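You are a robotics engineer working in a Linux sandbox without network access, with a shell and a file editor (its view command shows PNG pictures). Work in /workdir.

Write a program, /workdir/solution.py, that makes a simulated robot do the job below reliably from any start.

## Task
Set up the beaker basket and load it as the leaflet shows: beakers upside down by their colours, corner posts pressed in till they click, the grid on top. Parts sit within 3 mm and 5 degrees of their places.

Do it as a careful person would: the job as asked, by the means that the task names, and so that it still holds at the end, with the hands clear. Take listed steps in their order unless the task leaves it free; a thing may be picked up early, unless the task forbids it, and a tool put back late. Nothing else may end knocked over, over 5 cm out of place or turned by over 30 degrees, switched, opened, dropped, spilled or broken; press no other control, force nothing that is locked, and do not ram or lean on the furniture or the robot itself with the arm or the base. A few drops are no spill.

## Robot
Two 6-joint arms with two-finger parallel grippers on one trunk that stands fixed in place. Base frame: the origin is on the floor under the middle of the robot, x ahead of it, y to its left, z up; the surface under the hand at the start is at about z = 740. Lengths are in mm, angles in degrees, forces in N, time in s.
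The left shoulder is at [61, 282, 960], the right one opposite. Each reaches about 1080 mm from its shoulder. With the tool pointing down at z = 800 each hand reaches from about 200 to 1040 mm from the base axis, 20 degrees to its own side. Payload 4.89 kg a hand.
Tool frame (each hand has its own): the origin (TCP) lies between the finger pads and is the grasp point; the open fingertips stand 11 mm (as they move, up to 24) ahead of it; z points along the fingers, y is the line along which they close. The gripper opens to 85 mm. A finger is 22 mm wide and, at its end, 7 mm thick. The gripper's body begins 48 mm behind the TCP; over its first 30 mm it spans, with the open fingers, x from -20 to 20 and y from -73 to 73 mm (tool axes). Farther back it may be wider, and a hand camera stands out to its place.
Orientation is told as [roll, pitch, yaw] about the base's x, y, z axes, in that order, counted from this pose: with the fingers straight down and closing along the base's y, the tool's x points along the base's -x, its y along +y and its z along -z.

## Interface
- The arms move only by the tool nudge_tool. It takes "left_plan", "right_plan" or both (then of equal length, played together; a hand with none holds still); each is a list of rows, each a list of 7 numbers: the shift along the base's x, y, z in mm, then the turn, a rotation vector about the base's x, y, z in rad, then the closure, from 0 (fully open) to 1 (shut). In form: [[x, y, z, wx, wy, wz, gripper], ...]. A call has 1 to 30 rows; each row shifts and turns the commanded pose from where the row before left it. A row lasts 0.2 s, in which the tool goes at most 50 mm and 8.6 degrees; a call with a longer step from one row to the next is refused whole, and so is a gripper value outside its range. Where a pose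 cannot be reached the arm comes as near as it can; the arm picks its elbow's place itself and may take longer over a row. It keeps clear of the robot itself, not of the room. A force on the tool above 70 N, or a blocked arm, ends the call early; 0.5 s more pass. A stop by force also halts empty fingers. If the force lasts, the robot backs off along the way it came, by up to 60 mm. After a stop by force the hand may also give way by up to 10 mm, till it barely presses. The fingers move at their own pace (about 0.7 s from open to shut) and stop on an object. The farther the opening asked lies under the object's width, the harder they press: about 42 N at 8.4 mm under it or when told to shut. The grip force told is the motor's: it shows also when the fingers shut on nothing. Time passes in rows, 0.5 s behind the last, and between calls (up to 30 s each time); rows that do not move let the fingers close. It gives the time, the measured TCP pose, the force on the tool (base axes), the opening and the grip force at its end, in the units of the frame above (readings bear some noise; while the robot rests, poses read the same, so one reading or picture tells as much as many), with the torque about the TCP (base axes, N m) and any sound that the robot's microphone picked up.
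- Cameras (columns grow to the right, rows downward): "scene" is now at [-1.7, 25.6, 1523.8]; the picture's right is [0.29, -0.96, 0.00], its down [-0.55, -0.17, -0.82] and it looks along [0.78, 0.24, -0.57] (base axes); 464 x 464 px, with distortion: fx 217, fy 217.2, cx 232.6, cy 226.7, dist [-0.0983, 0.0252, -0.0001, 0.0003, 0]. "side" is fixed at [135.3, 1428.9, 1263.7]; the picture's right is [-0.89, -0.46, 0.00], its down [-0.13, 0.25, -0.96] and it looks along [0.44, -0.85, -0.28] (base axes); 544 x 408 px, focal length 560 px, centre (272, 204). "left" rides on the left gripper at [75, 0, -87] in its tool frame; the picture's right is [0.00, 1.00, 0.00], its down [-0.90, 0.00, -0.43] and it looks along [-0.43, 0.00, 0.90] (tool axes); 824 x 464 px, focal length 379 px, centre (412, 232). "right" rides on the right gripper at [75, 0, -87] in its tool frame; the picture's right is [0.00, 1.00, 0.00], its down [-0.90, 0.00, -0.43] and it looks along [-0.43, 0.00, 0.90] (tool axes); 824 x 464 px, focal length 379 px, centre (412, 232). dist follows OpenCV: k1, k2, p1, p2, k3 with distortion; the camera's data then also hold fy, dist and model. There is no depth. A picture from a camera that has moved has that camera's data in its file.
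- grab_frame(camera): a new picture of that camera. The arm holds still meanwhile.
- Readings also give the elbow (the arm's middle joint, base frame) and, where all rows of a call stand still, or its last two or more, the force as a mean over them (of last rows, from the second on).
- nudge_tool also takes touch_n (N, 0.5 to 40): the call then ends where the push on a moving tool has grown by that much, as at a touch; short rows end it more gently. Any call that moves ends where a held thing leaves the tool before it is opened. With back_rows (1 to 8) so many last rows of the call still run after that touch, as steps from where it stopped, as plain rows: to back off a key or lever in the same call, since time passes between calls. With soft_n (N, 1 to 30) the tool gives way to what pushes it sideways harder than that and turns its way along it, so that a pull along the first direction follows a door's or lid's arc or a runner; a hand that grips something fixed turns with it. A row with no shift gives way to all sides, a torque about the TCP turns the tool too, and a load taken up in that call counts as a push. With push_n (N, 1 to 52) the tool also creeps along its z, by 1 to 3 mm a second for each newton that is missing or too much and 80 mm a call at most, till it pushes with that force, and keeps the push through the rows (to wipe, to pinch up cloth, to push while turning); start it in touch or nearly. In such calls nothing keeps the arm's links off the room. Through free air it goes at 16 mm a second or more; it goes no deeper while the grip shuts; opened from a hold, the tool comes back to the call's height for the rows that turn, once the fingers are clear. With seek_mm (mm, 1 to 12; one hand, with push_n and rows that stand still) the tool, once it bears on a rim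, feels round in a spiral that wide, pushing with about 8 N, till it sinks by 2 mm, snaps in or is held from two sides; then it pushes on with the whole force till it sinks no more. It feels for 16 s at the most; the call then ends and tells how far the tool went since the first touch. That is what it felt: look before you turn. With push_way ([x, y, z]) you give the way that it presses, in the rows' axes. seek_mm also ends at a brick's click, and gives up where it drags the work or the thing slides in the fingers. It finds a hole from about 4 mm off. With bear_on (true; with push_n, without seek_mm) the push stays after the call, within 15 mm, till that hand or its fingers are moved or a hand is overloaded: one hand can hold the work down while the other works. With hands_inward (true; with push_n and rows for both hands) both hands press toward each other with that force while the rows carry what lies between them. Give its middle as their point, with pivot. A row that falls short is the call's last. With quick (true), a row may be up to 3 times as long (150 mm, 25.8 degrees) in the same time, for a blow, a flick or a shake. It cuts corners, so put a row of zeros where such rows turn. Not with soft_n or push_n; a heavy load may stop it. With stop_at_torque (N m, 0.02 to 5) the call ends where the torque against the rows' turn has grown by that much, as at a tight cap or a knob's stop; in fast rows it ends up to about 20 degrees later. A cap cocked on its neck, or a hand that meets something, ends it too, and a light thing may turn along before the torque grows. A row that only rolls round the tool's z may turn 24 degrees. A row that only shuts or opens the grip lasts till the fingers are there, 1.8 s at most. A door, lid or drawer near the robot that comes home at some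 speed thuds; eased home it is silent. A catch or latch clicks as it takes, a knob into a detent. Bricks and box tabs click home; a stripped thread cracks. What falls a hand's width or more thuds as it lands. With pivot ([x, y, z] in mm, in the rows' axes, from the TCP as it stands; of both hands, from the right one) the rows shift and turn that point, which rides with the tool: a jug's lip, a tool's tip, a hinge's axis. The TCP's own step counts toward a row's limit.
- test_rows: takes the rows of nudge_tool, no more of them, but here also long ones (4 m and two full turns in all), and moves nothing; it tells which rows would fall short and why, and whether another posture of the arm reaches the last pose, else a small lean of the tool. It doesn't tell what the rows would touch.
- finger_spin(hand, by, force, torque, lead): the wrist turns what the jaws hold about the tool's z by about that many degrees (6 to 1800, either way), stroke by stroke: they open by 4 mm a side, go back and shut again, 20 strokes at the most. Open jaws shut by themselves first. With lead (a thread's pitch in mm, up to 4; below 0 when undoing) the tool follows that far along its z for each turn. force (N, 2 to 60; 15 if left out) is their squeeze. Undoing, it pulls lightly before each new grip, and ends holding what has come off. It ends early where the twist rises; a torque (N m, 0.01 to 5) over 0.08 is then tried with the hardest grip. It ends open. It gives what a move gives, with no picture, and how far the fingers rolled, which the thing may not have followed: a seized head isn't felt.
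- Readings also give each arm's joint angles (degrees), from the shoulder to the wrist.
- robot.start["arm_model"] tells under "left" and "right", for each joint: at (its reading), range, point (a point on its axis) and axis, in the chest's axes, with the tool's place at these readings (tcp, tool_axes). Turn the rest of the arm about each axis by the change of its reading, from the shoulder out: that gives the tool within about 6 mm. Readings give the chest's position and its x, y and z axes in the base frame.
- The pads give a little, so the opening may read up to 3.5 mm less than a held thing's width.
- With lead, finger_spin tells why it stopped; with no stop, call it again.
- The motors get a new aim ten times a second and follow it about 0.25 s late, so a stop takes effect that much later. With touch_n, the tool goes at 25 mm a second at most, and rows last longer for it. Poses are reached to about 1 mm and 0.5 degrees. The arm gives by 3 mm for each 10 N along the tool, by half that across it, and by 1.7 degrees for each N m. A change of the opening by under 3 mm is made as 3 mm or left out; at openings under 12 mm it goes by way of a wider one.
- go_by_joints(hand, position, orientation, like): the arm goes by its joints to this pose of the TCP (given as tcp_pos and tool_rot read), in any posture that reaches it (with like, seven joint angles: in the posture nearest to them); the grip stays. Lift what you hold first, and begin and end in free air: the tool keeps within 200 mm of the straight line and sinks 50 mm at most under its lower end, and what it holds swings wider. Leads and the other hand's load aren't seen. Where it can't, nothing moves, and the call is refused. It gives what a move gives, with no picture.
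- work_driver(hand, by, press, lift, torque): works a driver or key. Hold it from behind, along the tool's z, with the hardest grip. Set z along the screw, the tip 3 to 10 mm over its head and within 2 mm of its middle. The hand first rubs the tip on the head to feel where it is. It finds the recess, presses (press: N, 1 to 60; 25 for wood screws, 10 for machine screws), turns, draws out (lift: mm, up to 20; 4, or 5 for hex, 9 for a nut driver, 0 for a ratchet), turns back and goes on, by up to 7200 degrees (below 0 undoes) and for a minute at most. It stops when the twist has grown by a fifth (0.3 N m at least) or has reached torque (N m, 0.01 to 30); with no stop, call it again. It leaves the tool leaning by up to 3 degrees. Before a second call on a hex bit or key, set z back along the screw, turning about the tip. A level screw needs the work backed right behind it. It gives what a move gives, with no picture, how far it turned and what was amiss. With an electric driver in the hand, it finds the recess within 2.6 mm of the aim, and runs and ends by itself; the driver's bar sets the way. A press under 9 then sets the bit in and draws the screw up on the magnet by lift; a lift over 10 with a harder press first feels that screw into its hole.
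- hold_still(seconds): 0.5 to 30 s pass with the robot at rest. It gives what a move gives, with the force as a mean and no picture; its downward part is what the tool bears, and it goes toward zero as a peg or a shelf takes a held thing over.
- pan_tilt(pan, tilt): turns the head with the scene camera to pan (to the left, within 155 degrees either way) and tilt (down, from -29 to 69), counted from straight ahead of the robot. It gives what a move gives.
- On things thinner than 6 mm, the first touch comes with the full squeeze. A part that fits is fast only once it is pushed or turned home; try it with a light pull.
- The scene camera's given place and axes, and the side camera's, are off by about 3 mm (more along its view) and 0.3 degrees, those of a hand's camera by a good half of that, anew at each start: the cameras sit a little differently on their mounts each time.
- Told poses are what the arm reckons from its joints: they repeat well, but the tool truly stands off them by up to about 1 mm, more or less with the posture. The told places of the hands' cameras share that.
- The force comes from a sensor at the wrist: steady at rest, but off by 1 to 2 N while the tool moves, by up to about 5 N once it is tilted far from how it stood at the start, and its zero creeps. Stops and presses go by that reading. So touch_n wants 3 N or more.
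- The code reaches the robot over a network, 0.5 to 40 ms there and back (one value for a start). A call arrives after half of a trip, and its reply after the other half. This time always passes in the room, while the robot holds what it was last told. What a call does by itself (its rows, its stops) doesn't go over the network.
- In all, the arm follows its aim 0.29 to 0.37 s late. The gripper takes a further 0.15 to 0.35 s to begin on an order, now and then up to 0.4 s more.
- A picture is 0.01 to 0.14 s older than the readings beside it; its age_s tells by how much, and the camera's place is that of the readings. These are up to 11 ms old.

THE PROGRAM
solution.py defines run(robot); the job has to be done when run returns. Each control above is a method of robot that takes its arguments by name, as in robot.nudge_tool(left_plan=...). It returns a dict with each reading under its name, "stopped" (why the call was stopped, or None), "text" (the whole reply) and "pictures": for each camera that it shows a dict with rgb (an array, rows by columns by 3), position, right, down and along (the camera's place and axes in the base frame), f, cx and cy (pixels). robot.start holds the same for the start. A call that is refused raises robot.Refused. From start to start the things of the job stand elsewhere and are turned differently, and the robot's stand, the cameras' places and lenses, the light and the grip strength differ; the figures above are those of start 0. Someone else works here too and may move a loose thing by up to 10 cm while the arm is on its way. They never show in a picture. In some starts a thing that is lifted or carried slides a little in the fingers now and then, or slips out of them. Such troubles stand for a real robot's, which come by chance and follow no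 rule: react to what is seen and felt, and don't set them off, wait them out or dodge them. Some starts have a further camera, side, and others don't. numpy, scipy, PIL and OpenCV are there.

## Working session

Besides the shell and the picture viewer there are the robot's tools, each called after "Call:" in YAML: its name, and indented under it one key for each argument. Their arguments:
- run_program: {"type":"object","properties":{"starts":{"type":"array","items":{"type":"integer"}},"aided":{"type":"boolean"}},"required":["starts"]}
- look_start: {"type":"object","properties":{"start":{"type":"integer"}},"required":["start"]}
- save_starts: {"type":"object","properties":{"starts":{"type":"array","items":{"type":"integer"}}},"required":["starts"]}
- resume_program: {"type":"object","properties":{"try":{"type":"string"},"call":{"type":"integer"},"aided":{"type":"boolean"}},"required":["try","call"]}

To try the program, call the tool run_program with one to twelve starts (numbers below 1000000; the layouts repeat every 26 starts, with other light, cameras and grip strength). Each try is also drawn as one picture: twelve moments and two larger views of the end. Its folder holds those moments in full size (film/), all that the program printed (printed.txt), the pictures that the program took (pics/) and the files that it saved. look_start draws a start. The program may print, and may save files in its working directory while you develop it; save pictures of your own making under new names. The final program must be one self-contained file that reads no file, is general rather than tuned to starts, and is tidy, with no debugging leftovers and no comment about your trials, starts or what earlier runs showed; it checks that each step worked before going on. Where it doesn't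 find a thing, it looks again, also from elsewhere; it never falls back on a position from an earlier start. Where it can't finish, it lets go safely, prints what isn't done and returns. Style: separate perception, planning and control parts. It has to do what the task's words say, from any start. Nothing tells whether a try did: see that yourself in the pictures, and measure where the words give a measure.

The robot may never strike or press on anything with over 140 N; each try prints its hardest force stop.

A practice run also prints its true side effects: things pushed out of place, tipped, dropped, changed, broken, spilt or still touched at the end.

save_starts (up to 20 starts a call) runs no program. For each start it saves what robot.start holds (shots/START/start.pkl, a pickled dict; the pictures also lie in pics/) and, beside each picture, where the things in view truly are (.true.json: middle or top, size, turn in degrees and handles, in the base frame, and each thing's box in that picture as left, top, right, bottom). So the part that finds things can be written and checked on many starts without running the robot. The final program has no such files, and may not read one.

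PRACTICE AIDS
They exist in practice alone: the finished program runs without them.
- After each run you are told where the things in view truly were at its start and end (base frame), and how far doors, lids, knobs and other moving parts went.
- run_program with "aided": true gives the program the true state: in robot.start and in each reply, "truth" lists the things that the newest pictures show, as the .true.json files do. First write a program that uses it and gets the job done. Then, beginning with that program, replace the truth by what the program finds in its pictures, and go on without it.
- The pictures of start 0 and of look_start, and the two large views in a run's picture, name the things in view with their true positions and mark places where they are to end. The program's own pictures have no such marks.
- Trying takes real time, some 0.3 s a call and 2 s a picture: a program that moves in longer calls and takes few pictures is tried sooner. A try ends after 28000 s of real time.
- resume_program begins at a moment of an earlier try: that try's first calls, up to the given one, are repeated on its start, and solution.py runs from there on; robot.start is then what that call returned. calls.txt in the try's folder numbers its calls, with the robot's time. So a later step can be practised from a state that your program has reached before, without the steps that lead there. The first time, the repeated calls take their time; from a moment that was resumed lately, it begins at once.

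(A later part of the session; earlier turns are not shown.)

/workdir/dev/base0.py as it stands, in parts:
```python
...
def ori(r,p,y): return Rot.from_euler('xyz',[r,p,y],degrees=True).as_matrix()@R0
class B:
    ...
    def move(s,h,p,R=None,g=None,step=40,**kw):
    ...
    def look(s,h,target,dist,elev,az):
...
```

View /tmp/m.png

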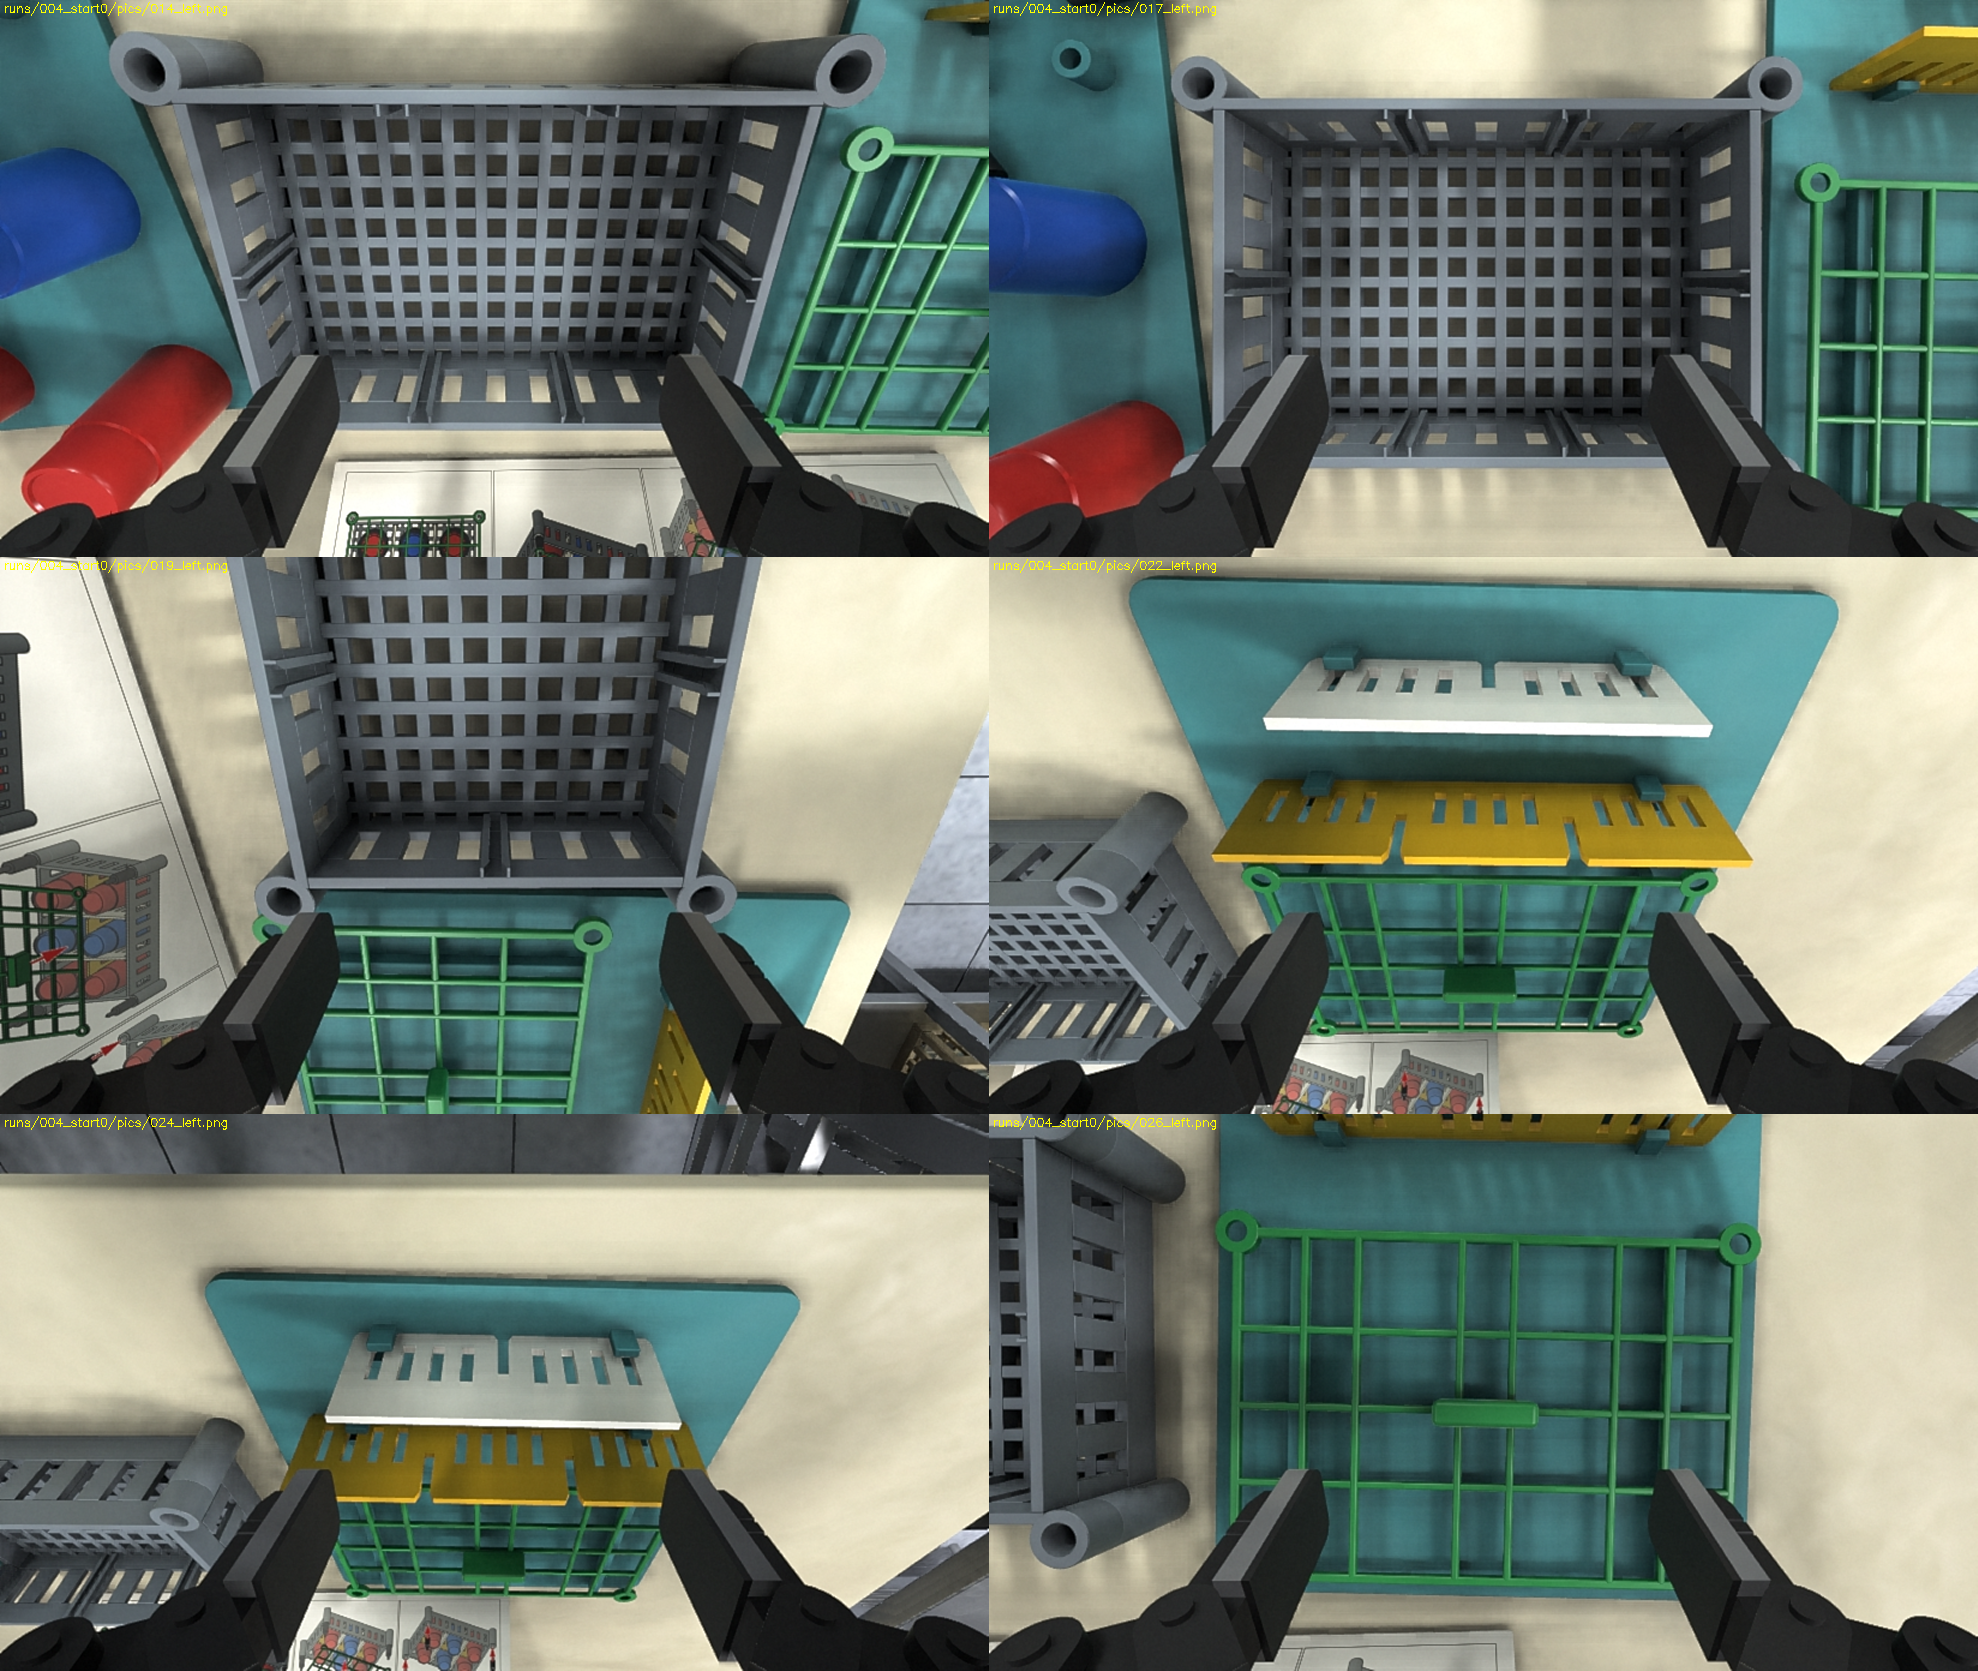

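View /tmp/m2.png

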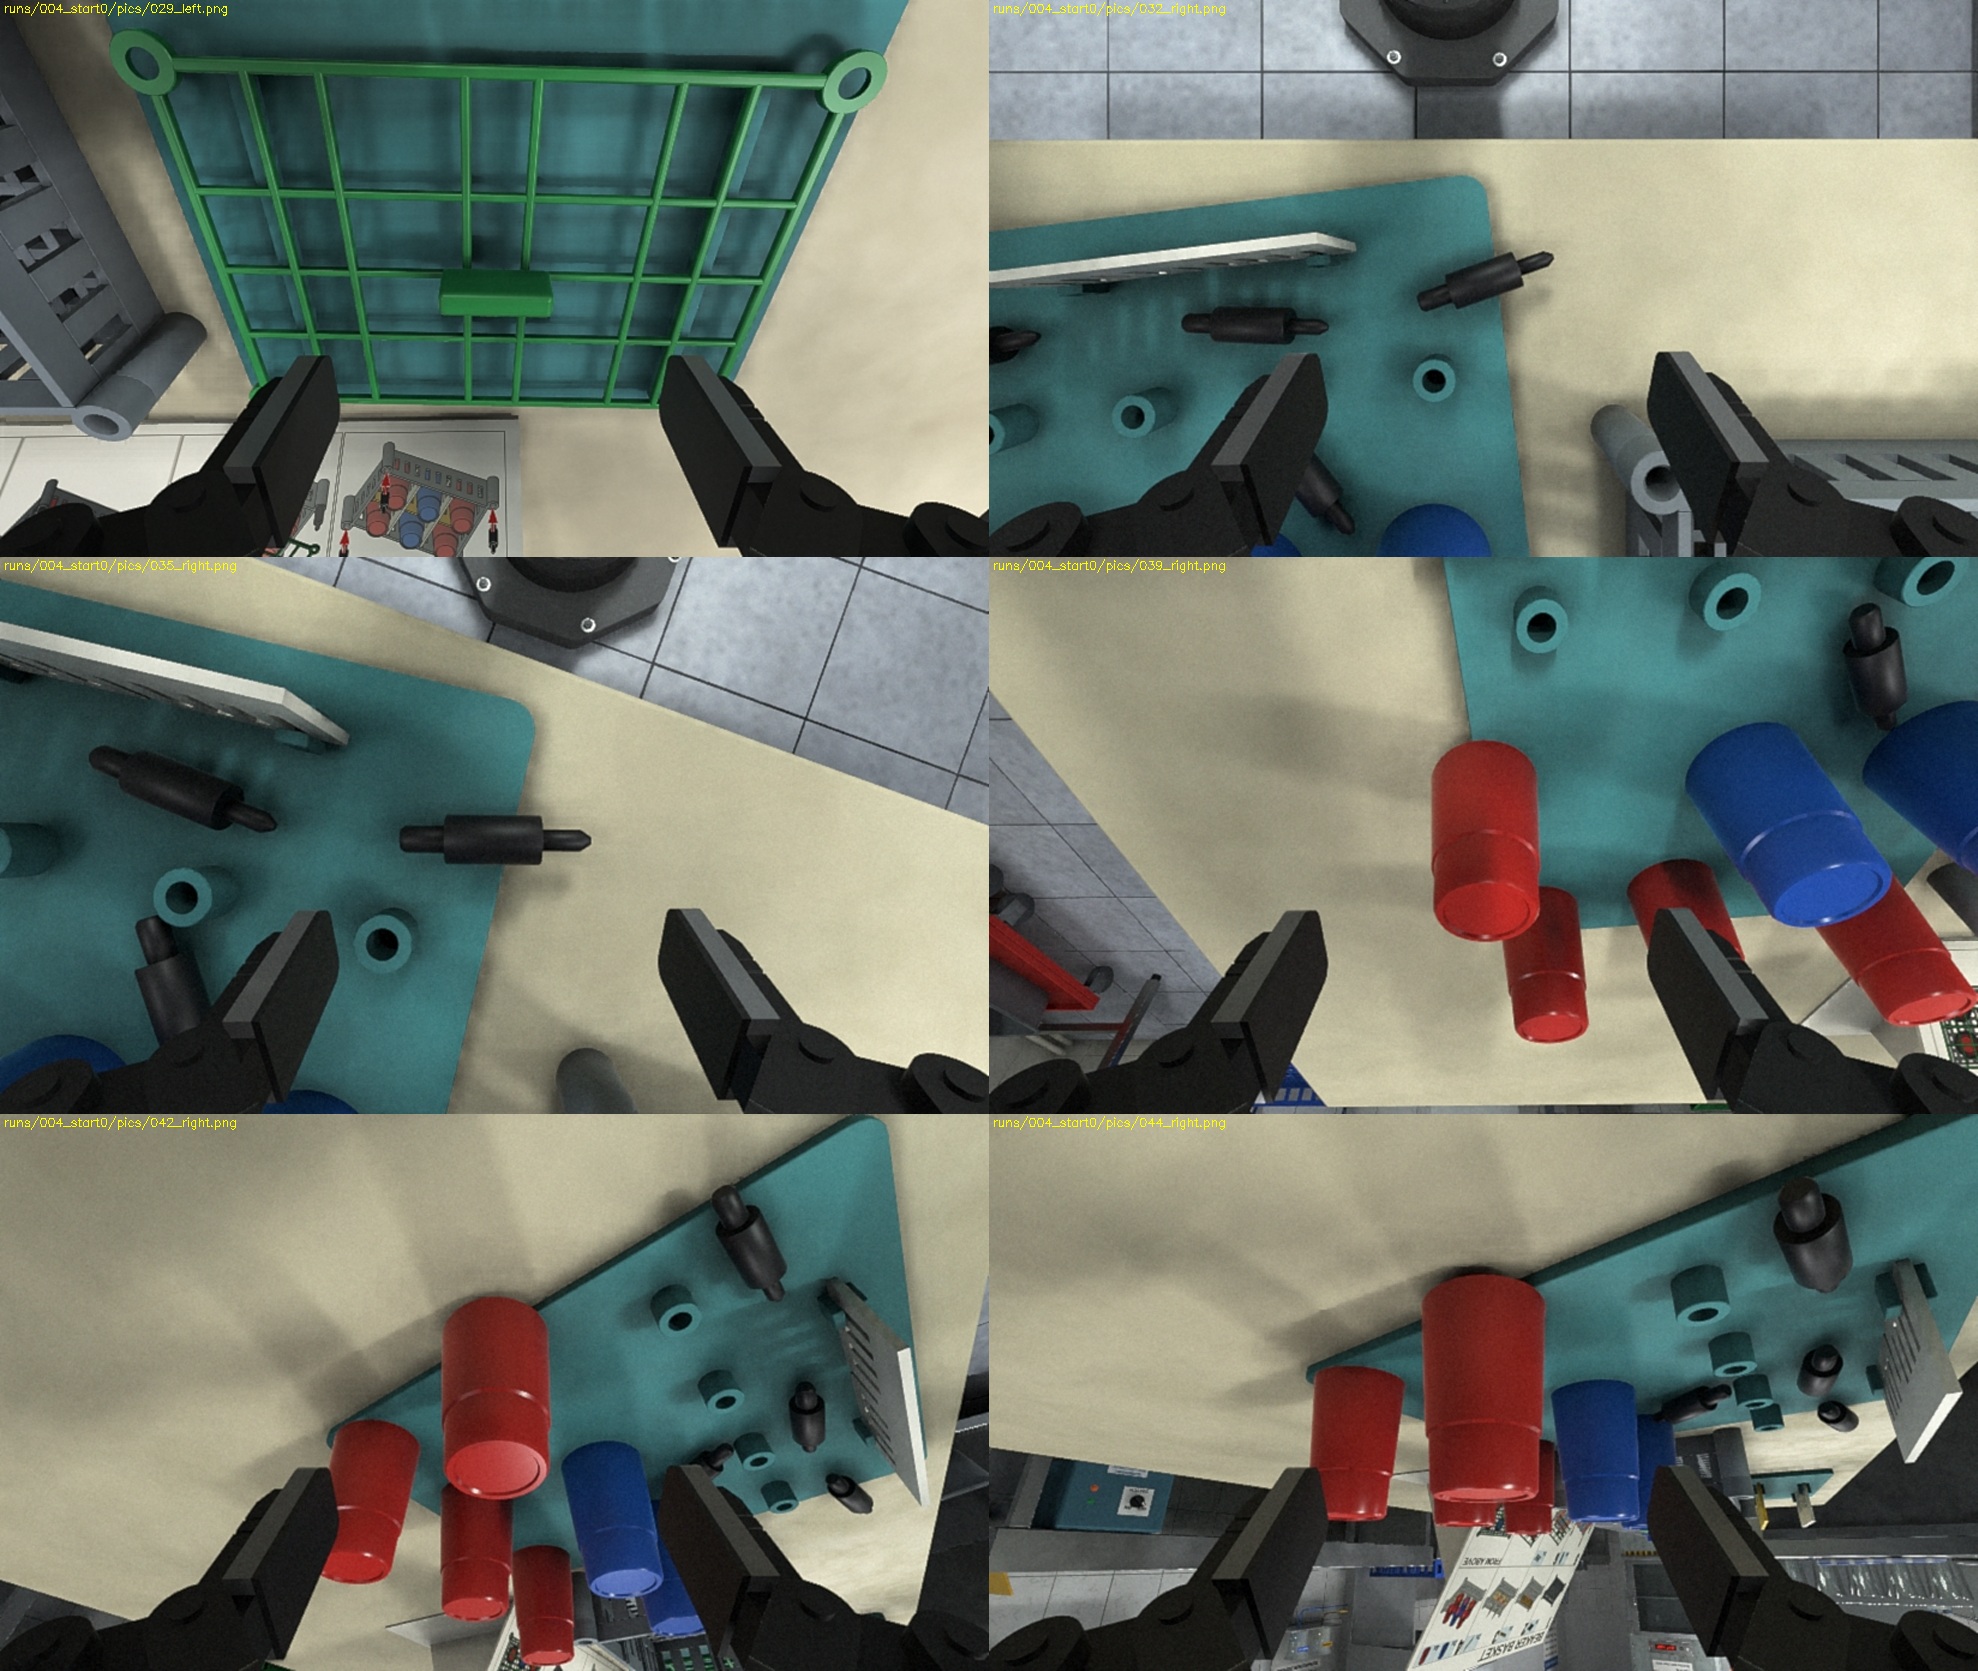

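```bash
cd /workdir; python3 - <<'E'
import cv2,numpy as np,json
ims=[]
for s in range(26):
    im=cv2.imread(f'shots/{s}/pics/000_side.png')
    T=json.load(open(f'shots/{s}/pics/000_side.true.json'))['things']
    b=[t for t in T if t['name']=='beaker basket'][0]['box']
    cx=(b[0]+b[2])//2; cy=(b[1]+b[3])//2
    im=cv2.copyMakeBorder(im,200,200,200,200,0)[cy+200-115:cy+200+75,cx+200-165:cx+200+165].copy()
    cv2.putText(im,str(s),(3,14),0,0.5,(0,255,255),1)
    ims.append(im)
ims+=[ims[0]*0]*4
cv2.imwrite('/tmp/m.png',np.vstack([np.hstack(ims[i:i+6]) for i in range(0,30,6)]))
E
```

```text
(no output)
```

View /tmp/m.png

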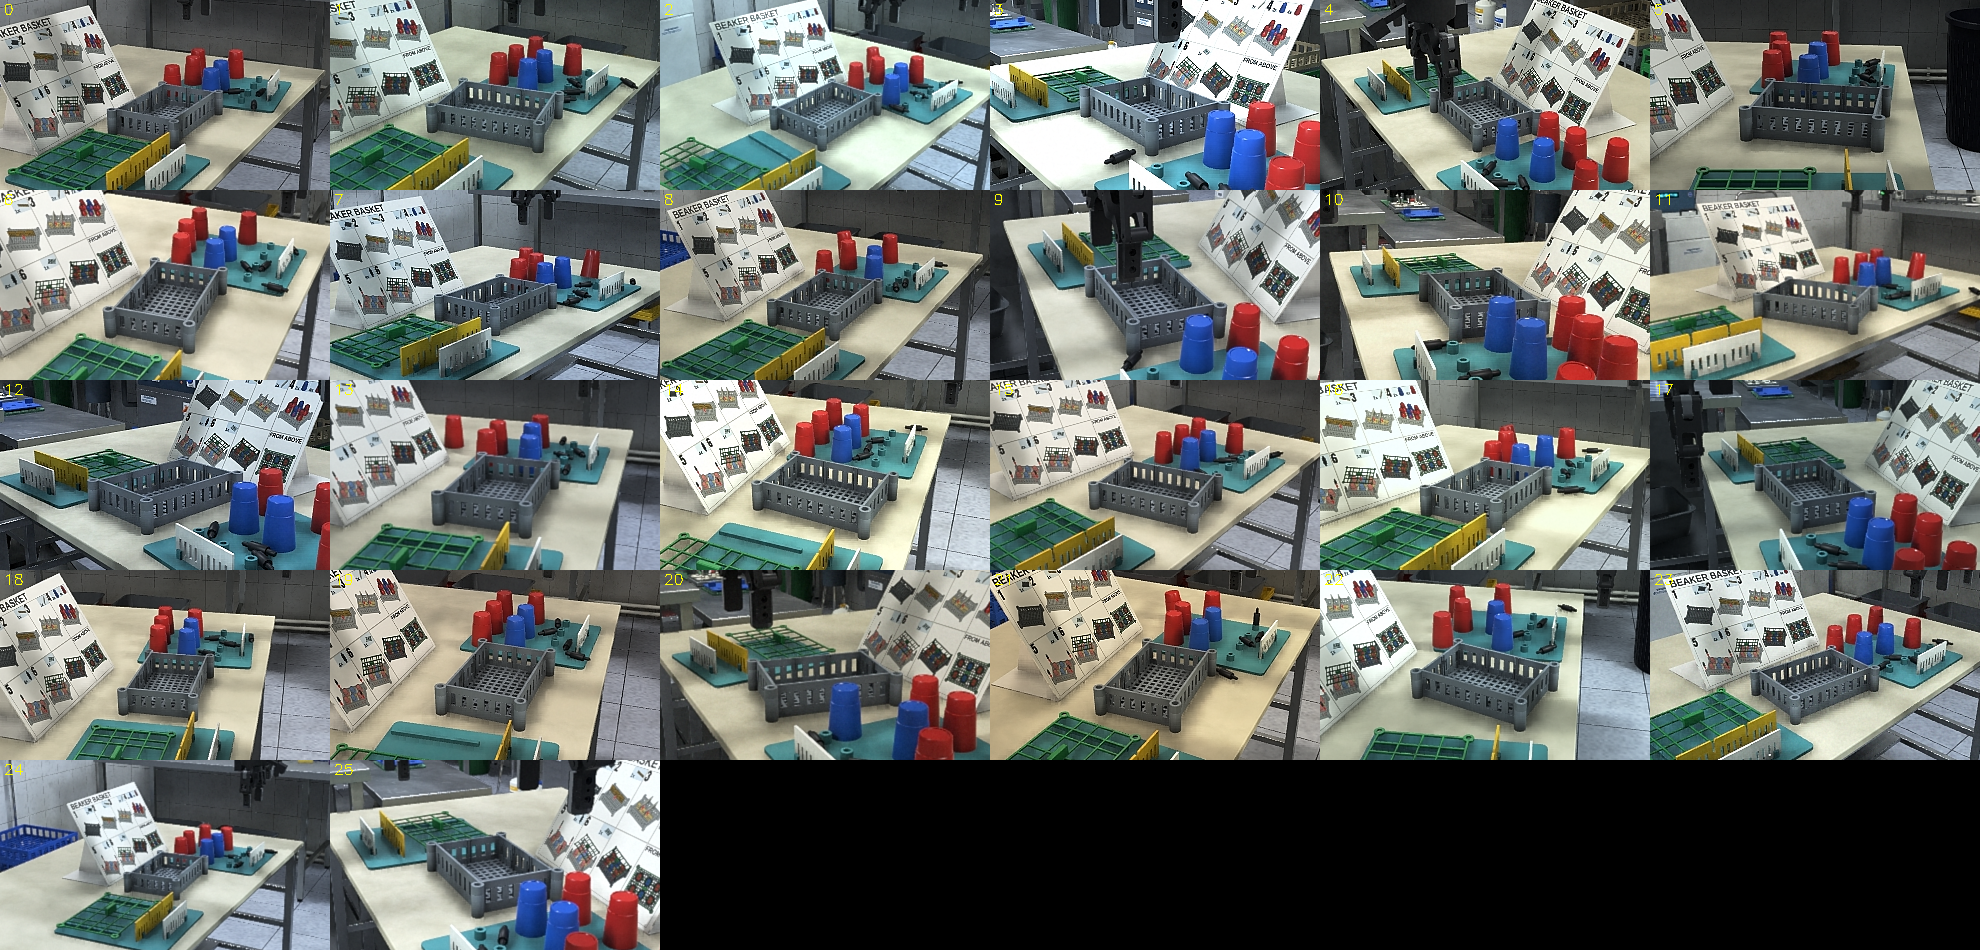

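```bash
cd /workdir; cat dev/base0.py > solution.py; cat >> solution.py <<'E'
def run(robot):
    b=B(robot)
    def pr(t,h='left'):
        l=b.last; print(t,l['time_s'],l[h+'_tcp_pos'],l[h+'_tool_rot'],l[h+'_ft_force'],l[h+'_grip_width'],l[h+'_finger_force'],l['stopped'])
    b.move('left',[590,250,850],ori(0,0,0)); pr('a')
    for i in range(2): b.move('left',[590,250,850],ori(0,0,0)); pr('corr')
    for i in range(2): b.last=robot.nudge_tool(left_plan=[[0,0,0,0,0,0,0]]); pr('zero')
    for i in range(4): b.last=robot.nudge_tool(left_plan=[[0.3,0,0,0,0,0,0]]); pr('+.3x')
    for i in range(4): b.last=robot.nudge_tool(left_plan=[[0,-0.3,0,0,0,0,0]]); pr('-.3y')
    for w in (85,60,45,30,18,12,4,0):
        b.move('left',[610,250,780],ori(0,0,0),g=1-w/85); 
        b.last=robot.nudge_tool(left_plan=[[0,0,0,0,0,0,b.g['left']]]*3); pr('w%d'%w)
        robot.grab_frame(camera='left')
        b.move('left',[610,250,745],ori(0,0,0),step=1.2,touch_n=3); pr('  touch')
    print(b.last['text'])
    b.move('left',[610,250,800],ori(0,0,0),g=1-30/85)
    b.move('left',[560,150,900],ori(0,0,0))
    b.move('right',[520,-200,1000],ori(0,0,0))
    b.look('right',[530,150,1000],380,0,90)
    b.move('left',[560,150,900],ori(0,0,90)); robot.grab_frame(camera='right'); pr('v')
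    b.move('left',[560,150,900],ori(0,0,-90),g=0); robot.grab_frame(camera='right'); pr('v')
    b.move('left',[560,150,900],ori(0,0,-90),g=1-60/85); robot.grab_frame(camera='right'); pr('v')
    b.move('left',[560,150,900],ori(0,0,-90),g=1-18/85); robot.grab_frame(camera='right'); pr('v')
    print(robot.test_rows(left_plan=[[600,0,0,0,0,0,0]]))
E
```

```text
(no output)
```

Call:
run_program:
  starts: [0]

```text
start 0: the program ran to its end; ended at 86 s after 59 calls; force stops 0; side effects: none; picture: runs/005_start0/film.png
truly, at the start (base frame, mm): beaker basket middle [795.0, 260.0, 772.0], turned -90.0 degrees; long divider middle [690.0, 557.0, 776.0], turned -91.0 degrees; short divider middle [630.0, 559.0, 776.0], turned -91.0 degrees; short divider middle [626.0, -65.0, 776.0], turned -83.0 degrees; juice beaker middle [883.0, -57.0, 790.0], turned -69.0 degrees; juice beaker middle [774.0, 45.0, 790.0], turned -83.0 degrees; juice beaker middle [794.0, -184.0, 790.0], turned 31.0 degrees; juice beaker middle [909.0, -145.0, 790.0], turned -103.0 degrees; juice beaker middle [785.0, -47.0, 790.0], turned -83.0 degrees; juice beaker middle [889.0, 65.0, 790.0], turned -6.0 degrees; hold-down grid middle [831.0, 554.0, 770.0], turned -91.0 degrees; corner post middle [634.0, 71.0, 757.0], turned 19.0 degrees; corner post middle [728.0, -15.0, 757.0], turned -51.0 degrees; corner post middle [655.0, -39.0, 757.0], turned -2.0 degrees; corner post middle [667.0, -177.0, 757.0], turned 12.0 degrees; beaker basket grid board middle [765.0, 555.0, 752.0], turned -91.0 degrees
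truly, at the end (base frame, mm): beaker basket middle [795.0, 260.0, 772.0], turned -90.0 degrees; long divider middle [690.0, 557.0, 776.0], turned -91.0 degrees; short divider middle [630.0, 559.0, 776.0], turned -91.0 degrees; short divider middle [626.0, -65.0, 776.0], turned -83.0 degrees; juice beaker middle [883.0, -57.0, 790.0], turned -69.0 degrees; juice beaker middle [774.0, 45.0, 790.0], turned -83.0 degrees; juice beaker middle [794.0, -184.0, 790.0], turned 31.0 degrees; juice beaker middle [909.0, -145.0, 790.0], turned -103.0 degrees; juice beaker middle [785.0, -47.0, 790.0], turned -83.0 degrees; juice beaker middle [889.0, 65.0, 790.0], turned -6.0 degrees; hold-down grid middle [831.0, 554.0, 770.0], turned -91.0 degrees; corner post middle [634.0, 71.0, 757.0], turned 19.0 degrees; corner post middle [728.0, -15.0, 757.0], turned -51.0 degrees; corner post middle [655.0, -39.0, 757.0], turned -2.0 degrees; corner post middle [667.0, -177.0, 757.0], turned 12.0 degrees; beaker basket beaker board middle [760.0, -50.0, 752.0], turned -83.0 degrees
he tool changed by as much as was asked; the commanded pose now lies on the row's line, as far along as the tool got
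w4 56.8 [610.3, 250.2, 779.9] [0.0, 0.0, 0.0] [-0.2, -0.3, -0.8] 2.7 0.1 None
  touch 60.3 [610.2, 250.6, 764.3] [0.0, 0.0, 0.0] [0.2, -0.3, 0.8] 2.7 0.1 stopped in row 15 (left hand): the force on the tool changed by as much as was asked; the commanded pose now lies on the row's line, as far along as the tool got
w0 63.1 [610.4, 249.4, 779.7] [0.0, 0.0, 0.0] [0.0, -0.2, -0.2] 0.0 33.6 None
  touch 66.8 [610.4, 249.2, 764.1] [0.0, 0.0, 0.0] [0.1, -0.4, 0.6] 0.0 33.5 stopped in row 16 (left hand): the force on the tool changed by as much as was asked; the commanded pose now lies on the row's line, as far along as the tool got
time_s: 66.8
left_tcp_pos: [610.4, 249.2, 764.1]
left_tool_rot: [0.0, 0.0, 0.0]
left_ft_force: [0.1, -0.4, 0.6]
left_torque: [0.04, 0.0, 0.01]
left_grip_width: 0.0
left_finger_force: 33.5
left_joint angles: [3.8, 32.1, 0.0, 111.1, 143.2, 90.0, 3.8]
left_elbow: [285.0, 398.1, 1320.1]
right_tcp_pos: [542.9, -139.2, 1096.3]
right_tool_rot: [0.1, 0.0, -0.2]
right_ft_force: [0.5, 0.9, -0.3]
right_torque: [-0.12, 0.07, 0.01]
right_grip_width: 85.3
right_finger_force: 0.0
right_joint angles: [16.3, 7.1, 0.0, 89.3, 96.4, 89.9, 16.4]
right_elbow: [108.2, -399.1, 1382.1]
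left joints allow a turn about the tool's z of: [170.0, -170.0]
chest position: [-0.1, -0.1, 960.0]
chest axes: [[1.0, 0.0, 0.0], [0.0, 1.0, 0.0], [0.0, 0.0, 1.0]]
head pan, tilt: [16.9, 35.0]
stopped in row 16 (left hand): the force on the tool changed by as much as was asked; the commanded pose now lies on the row's line, as far along as the tool got
right [530, 150, 1000] [531.6, -118.8, 1029.8] [-0.8, -64.6, 90.7] None [-6.3, 5.7, 0.0, 119.8, 112.9, 26.1, -104.3]
v 77.5 [559.9, 150.1, 899.6] [0.1, 0.0, 89.9] [-0.7, -0.2, 0.0] 29.9 0.1 None
v 82.8 [559.8, 149.8, 899.8] [-0.1, 0.0, -90.0] [-0.4, -0.4, -0.1] 85.3 0.0 None
v 84.4 [560.3, 150.6, 900.0] [-0.1, 0.0, -90.0] [-0.3, -0.8, -0.3] 60.5 0.1 None
v 85.9 [559.8, 149.7, 900.2] [-0.1, 0.0, -90.0] [-0.6, -0.4, 0.1] 18.0 0.1 None
{'stopped': None, 'text': 'left hand would fall short: row 1 (row 1: joint 3 at its end (1 is at the shoulder); short by 234.0 mm and 0.0 degrees; no clear posture reaches the last pose from here)', 'left hand would fall short': 'row 1 (row 1: joint 3 at its end (1 is at the shoulder); short by 234.0 mm and 0.0 degrees; no clear posture reaches the last pose from here)', 'pictures': {}}
```

```bash
cd /workdir; head -29 runs/005_start0/printed.txt | cut -c1-100; ls runs/005_start0/pics/*.png | xargs -n1 basename | tr '\n' ' '; cat > dev/util.py <<'E'
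import cv2,json,numpy as np
def load(f):
    d=json.load(open(f[:-4]+'.json')); d={k:(np.array(v) if isinstance(v,list) else v) for k,v in d.items()}
    d['rgb']=cv2.imread(f)[:,:,::-1].copy(); return d
def proj(d,P):
    q=(np.asarray(P)-d['position'])@np.array([d['right'],d['down'],d['along']]).T
    return q[...,:2]/q[...,2:]*d['f']+[d['cx']-.5,d['cy']-.5]
def rect(d,o,u,v,ur,vr,k,grid=10,lab=20,gamma=1):
    a=np.arange(ur[0],ur[1],1/k);b=np.arange(vr[0],vr[1],1/k)
    P=np.array(o)+a[None,:,None]*np.array(u)+b[:,None,None]*np.array(v)
    m=proj(d,P).astype(np.float32)
    im=cv2.remap(d['rgb'][:,:,::-1],m[...,0],m[...,1],cv2.INTER_CUBIC)
    im=(255*(im/255.)**gamma).astype(np.uint8)
    o=im.copy()
    for x in range(int(np.ceil(ur[0]/grid))*grid,ur[1],grid):
        cv2.line(o,(int((x-ur[0])*k),0),(int((x-ur[0])*k),9999),(0,255,255) if x%lab else (0,0,255))
    for x in range(int(np.ceil(vr[0]/grid))*grid,vr[1],grid):
        cv2.line(o,(0,int((x-vr[0])*k)),(9999,int((x-vr[0])*k)),(0,255,255) if x%lab else (0,0,255))
    im=cv2.addWeighted(im,.75,o,.25,0)
    for x in range(int(np.ceil(ur[0]/lab))*lab,ur[1],lab): cv2.putText(im,str(x),(int((x-ur[0])*k),10),0,.35,(255,0,255))
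    for x in range(int(np.ceil(vr[0]/lab))*lab,vr[1],lab): cv2.putText(im,str(x),(0,int((x-vr[0])*k)),0,.35,(255,0,255))
    return im
E
python3 - <<'E'
import sys,glob; sys.path.insert(0,'dev')
from util import *
fs=sorted(glob.glob('runs/005_start0/pics/*right.png'))[1:]
ims=[rect(load(f),[560,150,900],[1,0,0],[0,0,-1],(-130,100),(-320,40),2,10,50,.6) for f in (fs[0],fs[1],fs[2],fs[4])]
cv2.imwrite('/tmp/m.png',np.hstack(ims))
E
```

```text
a 1.9 [589.4, 250.2, 850.1] [0.1, -0.1, 0.0] [0.1, -0.7, 0.0] 85.3 0.0 None
corr 2.8 [590.3, 250.6, 850.1] [0.0, 0.0, 0.0] [0.2, -0.6, 0.1] 85.3 0.0 None
corr 3.6 [590.7, 249.7, 850.1] [0.0, 0.0, 0.0] [0.1, -0.3, 0.3] 85.3 0.1 None
zero 4.5 [590.7, 249.7, 850.1] [0.0, 0.0, 0.0] [-0.2, -0.3, 0.5] 85.3 0.0 None
zero 5.4 [590.7, 249.7, 850.1] [0.0, 0.0, 0.0] [-0.4, -0.1, 0.2] 85.3 0.1 None
+.3x 6.2 [590.7, 249.7, 850.1] [0.0, 0.0, 0.0] [-0.3, -0.5, 0.0] 85.3 0.1 None
+.3x 7.1 [590.7, 249.7, 850.1] [0.0, 0.0, 0.0] [-0.3, -0.4, 0.2] 85.3 0.2 None
+.3x 8.0 [590.7, 249.7, 850.1] [0.0, 0.0, 0.0] [-0.1, -0.3, 0.5] 85.3 0.1 None
+.3x 8.8 [590.7, 249.7, 850.1] [0.0, 0.0, 0.0] [-0.4, -0.4, 0.2] 85.3 0.1 None
-.3y 9.8 [591.6, 249.1, 849.2] [0.0, 0.0, 0.0] [0.0, -0.1, 0.5] 85.3 0.0 None
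-.3y 10.7 [591.8, 249.3, 849.2] [0.0, 0.0, 0.0] [-0.3, 0.1, 0.3] 85.3 0.1 None
-.3y 11.6 [591.8, 249.3, 849.2] [0.0, 0.0, 0.0] [-0.4, -0.3, 0.3] 85.3 0.0 None
-.3y 12.4 [591.0, 248.0, 849.3] [0.0, 0.0, 0.0] [-0.6, -0.4, 0.2] 85.3 0.1 None
w85 14.7 [610.5, 250.6, 780.9] [0.0, 0.0, 0.0] [0.0, -0.5, 0.4] 85.3 0.1 None
  touch 20.6 [610.3, 250.3, 751.0] [0.0, 0.0, 0.0] [-0.2, -0.5, 1.2] 85.3 0.4 stopped in row 27 (lef
w60 23.4 [610.0, 250.4, 779.8] [0.0, 0.0, 0.0] [0.0, -0.7, 0.2] 60.5 0.1 None
  touch 28.0 [609.7, 250.3, 759.0] [0.0, 0.0, 0.0] [-0.1, -0.3, 0.7] 60.5 0.5 stopped in row 20 (lef
w45 30.8 [609.9, 249.2, 779.8] [0.0, 0.0, 0.0] [-0.2, -0.2, -0.3] 45.2 0.2 None
  touch 34.8 [610.3, 249.1, 762.0] [0.0, 0.0, 0.0] [-0.1, -0.2, 0.9] 45.2 0.1 stopped in row 17 (lef
w30 37.5 [609.9, 250.5, 779.7] [0.0, 0.0, 0.0] [-0.2, -0.5, -0.3] 30.3 0.1 None
  touch 41.2 [609.8, 250.2, 763.7] [0.0, 0.0, 0.0] [0.0, -0.5, 0.4] 30.3 0.0 stopped in row 16 (left
w18 44.0 [609.4, 250.2, 779.6] [0.0, 0.0, 0.0] [-0.3, -0.7, -0.7] 18.4 0.1 None
  touch 47.6 [610.5, 250.3, 764.2] [0.0, 0.0, 0.0] [-0.2, -0.1, 0.4] 18.4 0.0 stopped in row 15 (lef
w12 50.4 [609.4, 250.1, 780.1] [0.0, 0.0, 0.0] [0.1, -0.4, -0.6] 11.2 0.1 None
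  touch 54.0 [609.4, 249.9, 764.6] [0.0, 0.0, 0.0] [-0.4, -0.3, 1.0] 11.2 0.1 stopped in row 15 (lef
w4 56.8 [610.3, 250.2, 779.9] [0.0, 0.0, 0.0] [-0.2, -0.3, -0.8] 2.7 0.1 None
  touch 60.3 [610.2, 250.6, 764.3] [0.0, 0.0, 0.0] [0.2, -0.3, 0.8] 2.7 0.1 stopped in row 15 (left 
w0 63.1 [610.4, 249.4, 779.7] [0.0, 0.0, 0.0] [0.0, -0.2, -0.2] 0.0 33.6 None
  touch 66.8 [610.4, 249.2, 764.1] [0.0, 0.0, 0.0] [0.1, -0.4, 0.6] 0.0 33.5 stopped in row 16 (left
000_left.png 000_right.png 000_scene.png 000_side.png 018_left.png 023_left.png 028_left.png 033_left.png 038_left.png 043_left.png 048_left.png 053_left.png 061_right.png 063_right.png 066_right.png 068_right.png 070_right.png 
```

View /tmp/m.png

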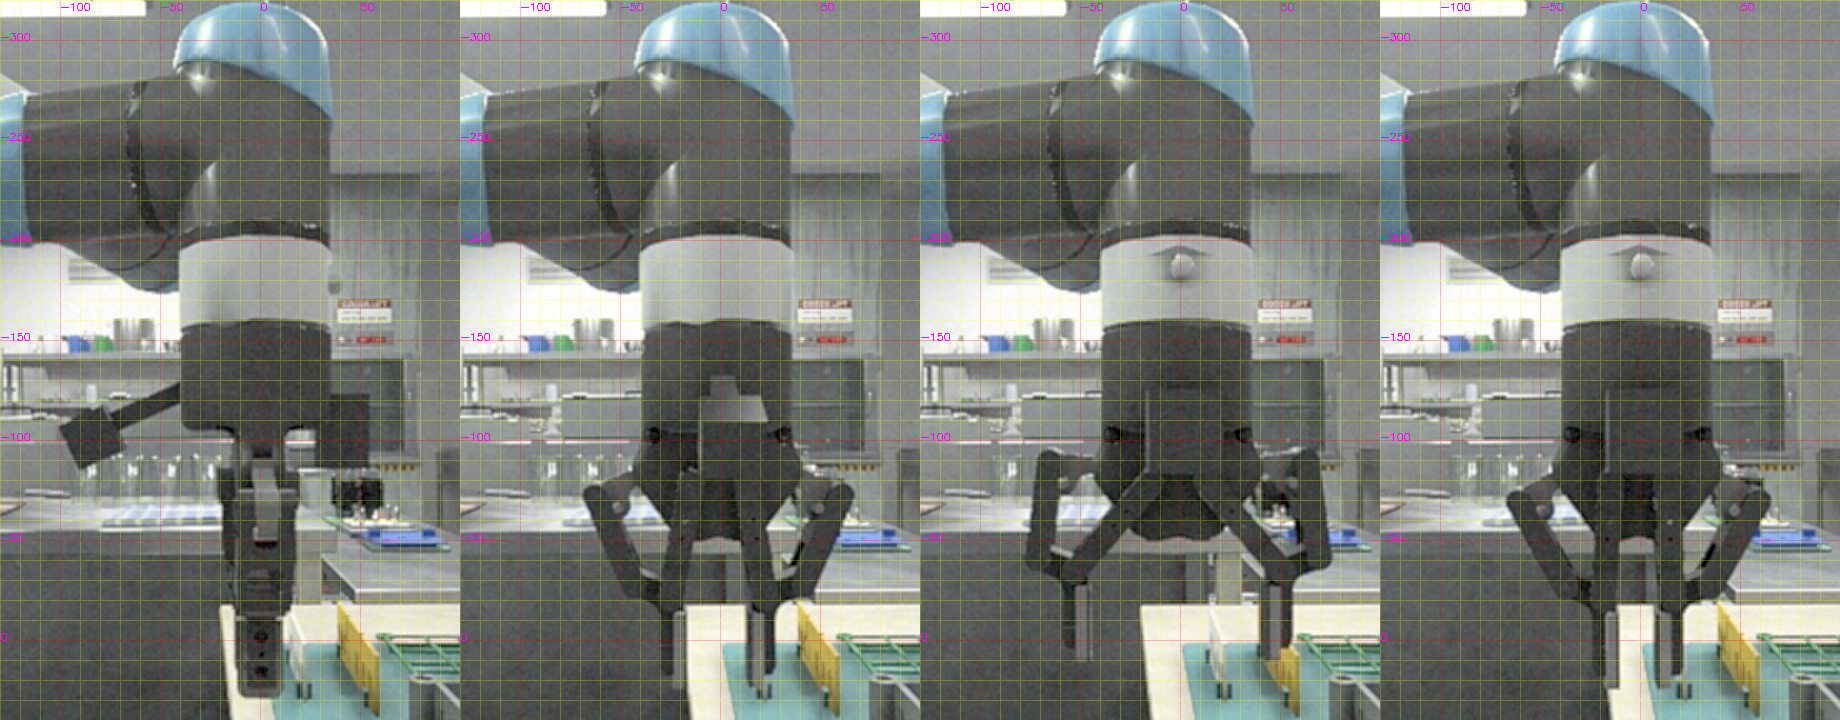

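```bash
cd /workdir; python3 - <<'E'
import sys,glob; sys.path.insert(0,'dev')
from util import *
L=lambda n,h='left':load(f'runs/004_start0/pics/{n:03d}_{h}.png')
a=rect(L(17),[795,260,804],[0,1,0],[1,0,0],(-140,140),(-100,20),6,10,20,.7)
b=rect(L(14),[795,260,804],[0,1,0],[1,0,0],(-140,-100),(-105,-65),10,5,10,.7)
c=rect(L(19),[795,260+108,740],[1,0,0],[0,0,-1],(-20,20),(-75,5),5,5,10,.6)
an=np.radians(109);u=[np.cos(an),np.sin(an),0];v=[u[1],-u[0],0]
d=rect(L(35,'right'),[634,71,757],u,v,(-45,45),(-20,20),10,5,10,.5)
an=np.radians(89);u=[np.cos(an),np.sin(an),0];v=[u[1],-u[0],0]
e=rect(L(24),[628,559,748],u,[0,0,-1],(-80,80),(-60,5),5,10,20,1)
f=rect(L(22),[688,557,748],u,[0,0,-1],(-120,56),(-60,5),5,10,20,.7)
g=rect(L(26),[831,554,761],u,v,(-140,140),(-100,20),4,10,20,.7)
an=np.radians(150);u=[np.cos(an),np.sin(an),0]
h=rect(L(44,'right'),[794,-184,748],u,[0,0,-1],(-40,40),(-105,15),4,5,10,.7)
def hs(*a):
    x=np.hstack(a); return np.pad(x,((0,0),(0,1680-x.shape[1]),(0,0)))
cv2.imwrite('/tmp/m.png',np.vstack([a,hs(b,c,d),hs(e,f),hs(g,h)]))
E
```

```text
(no output)
```

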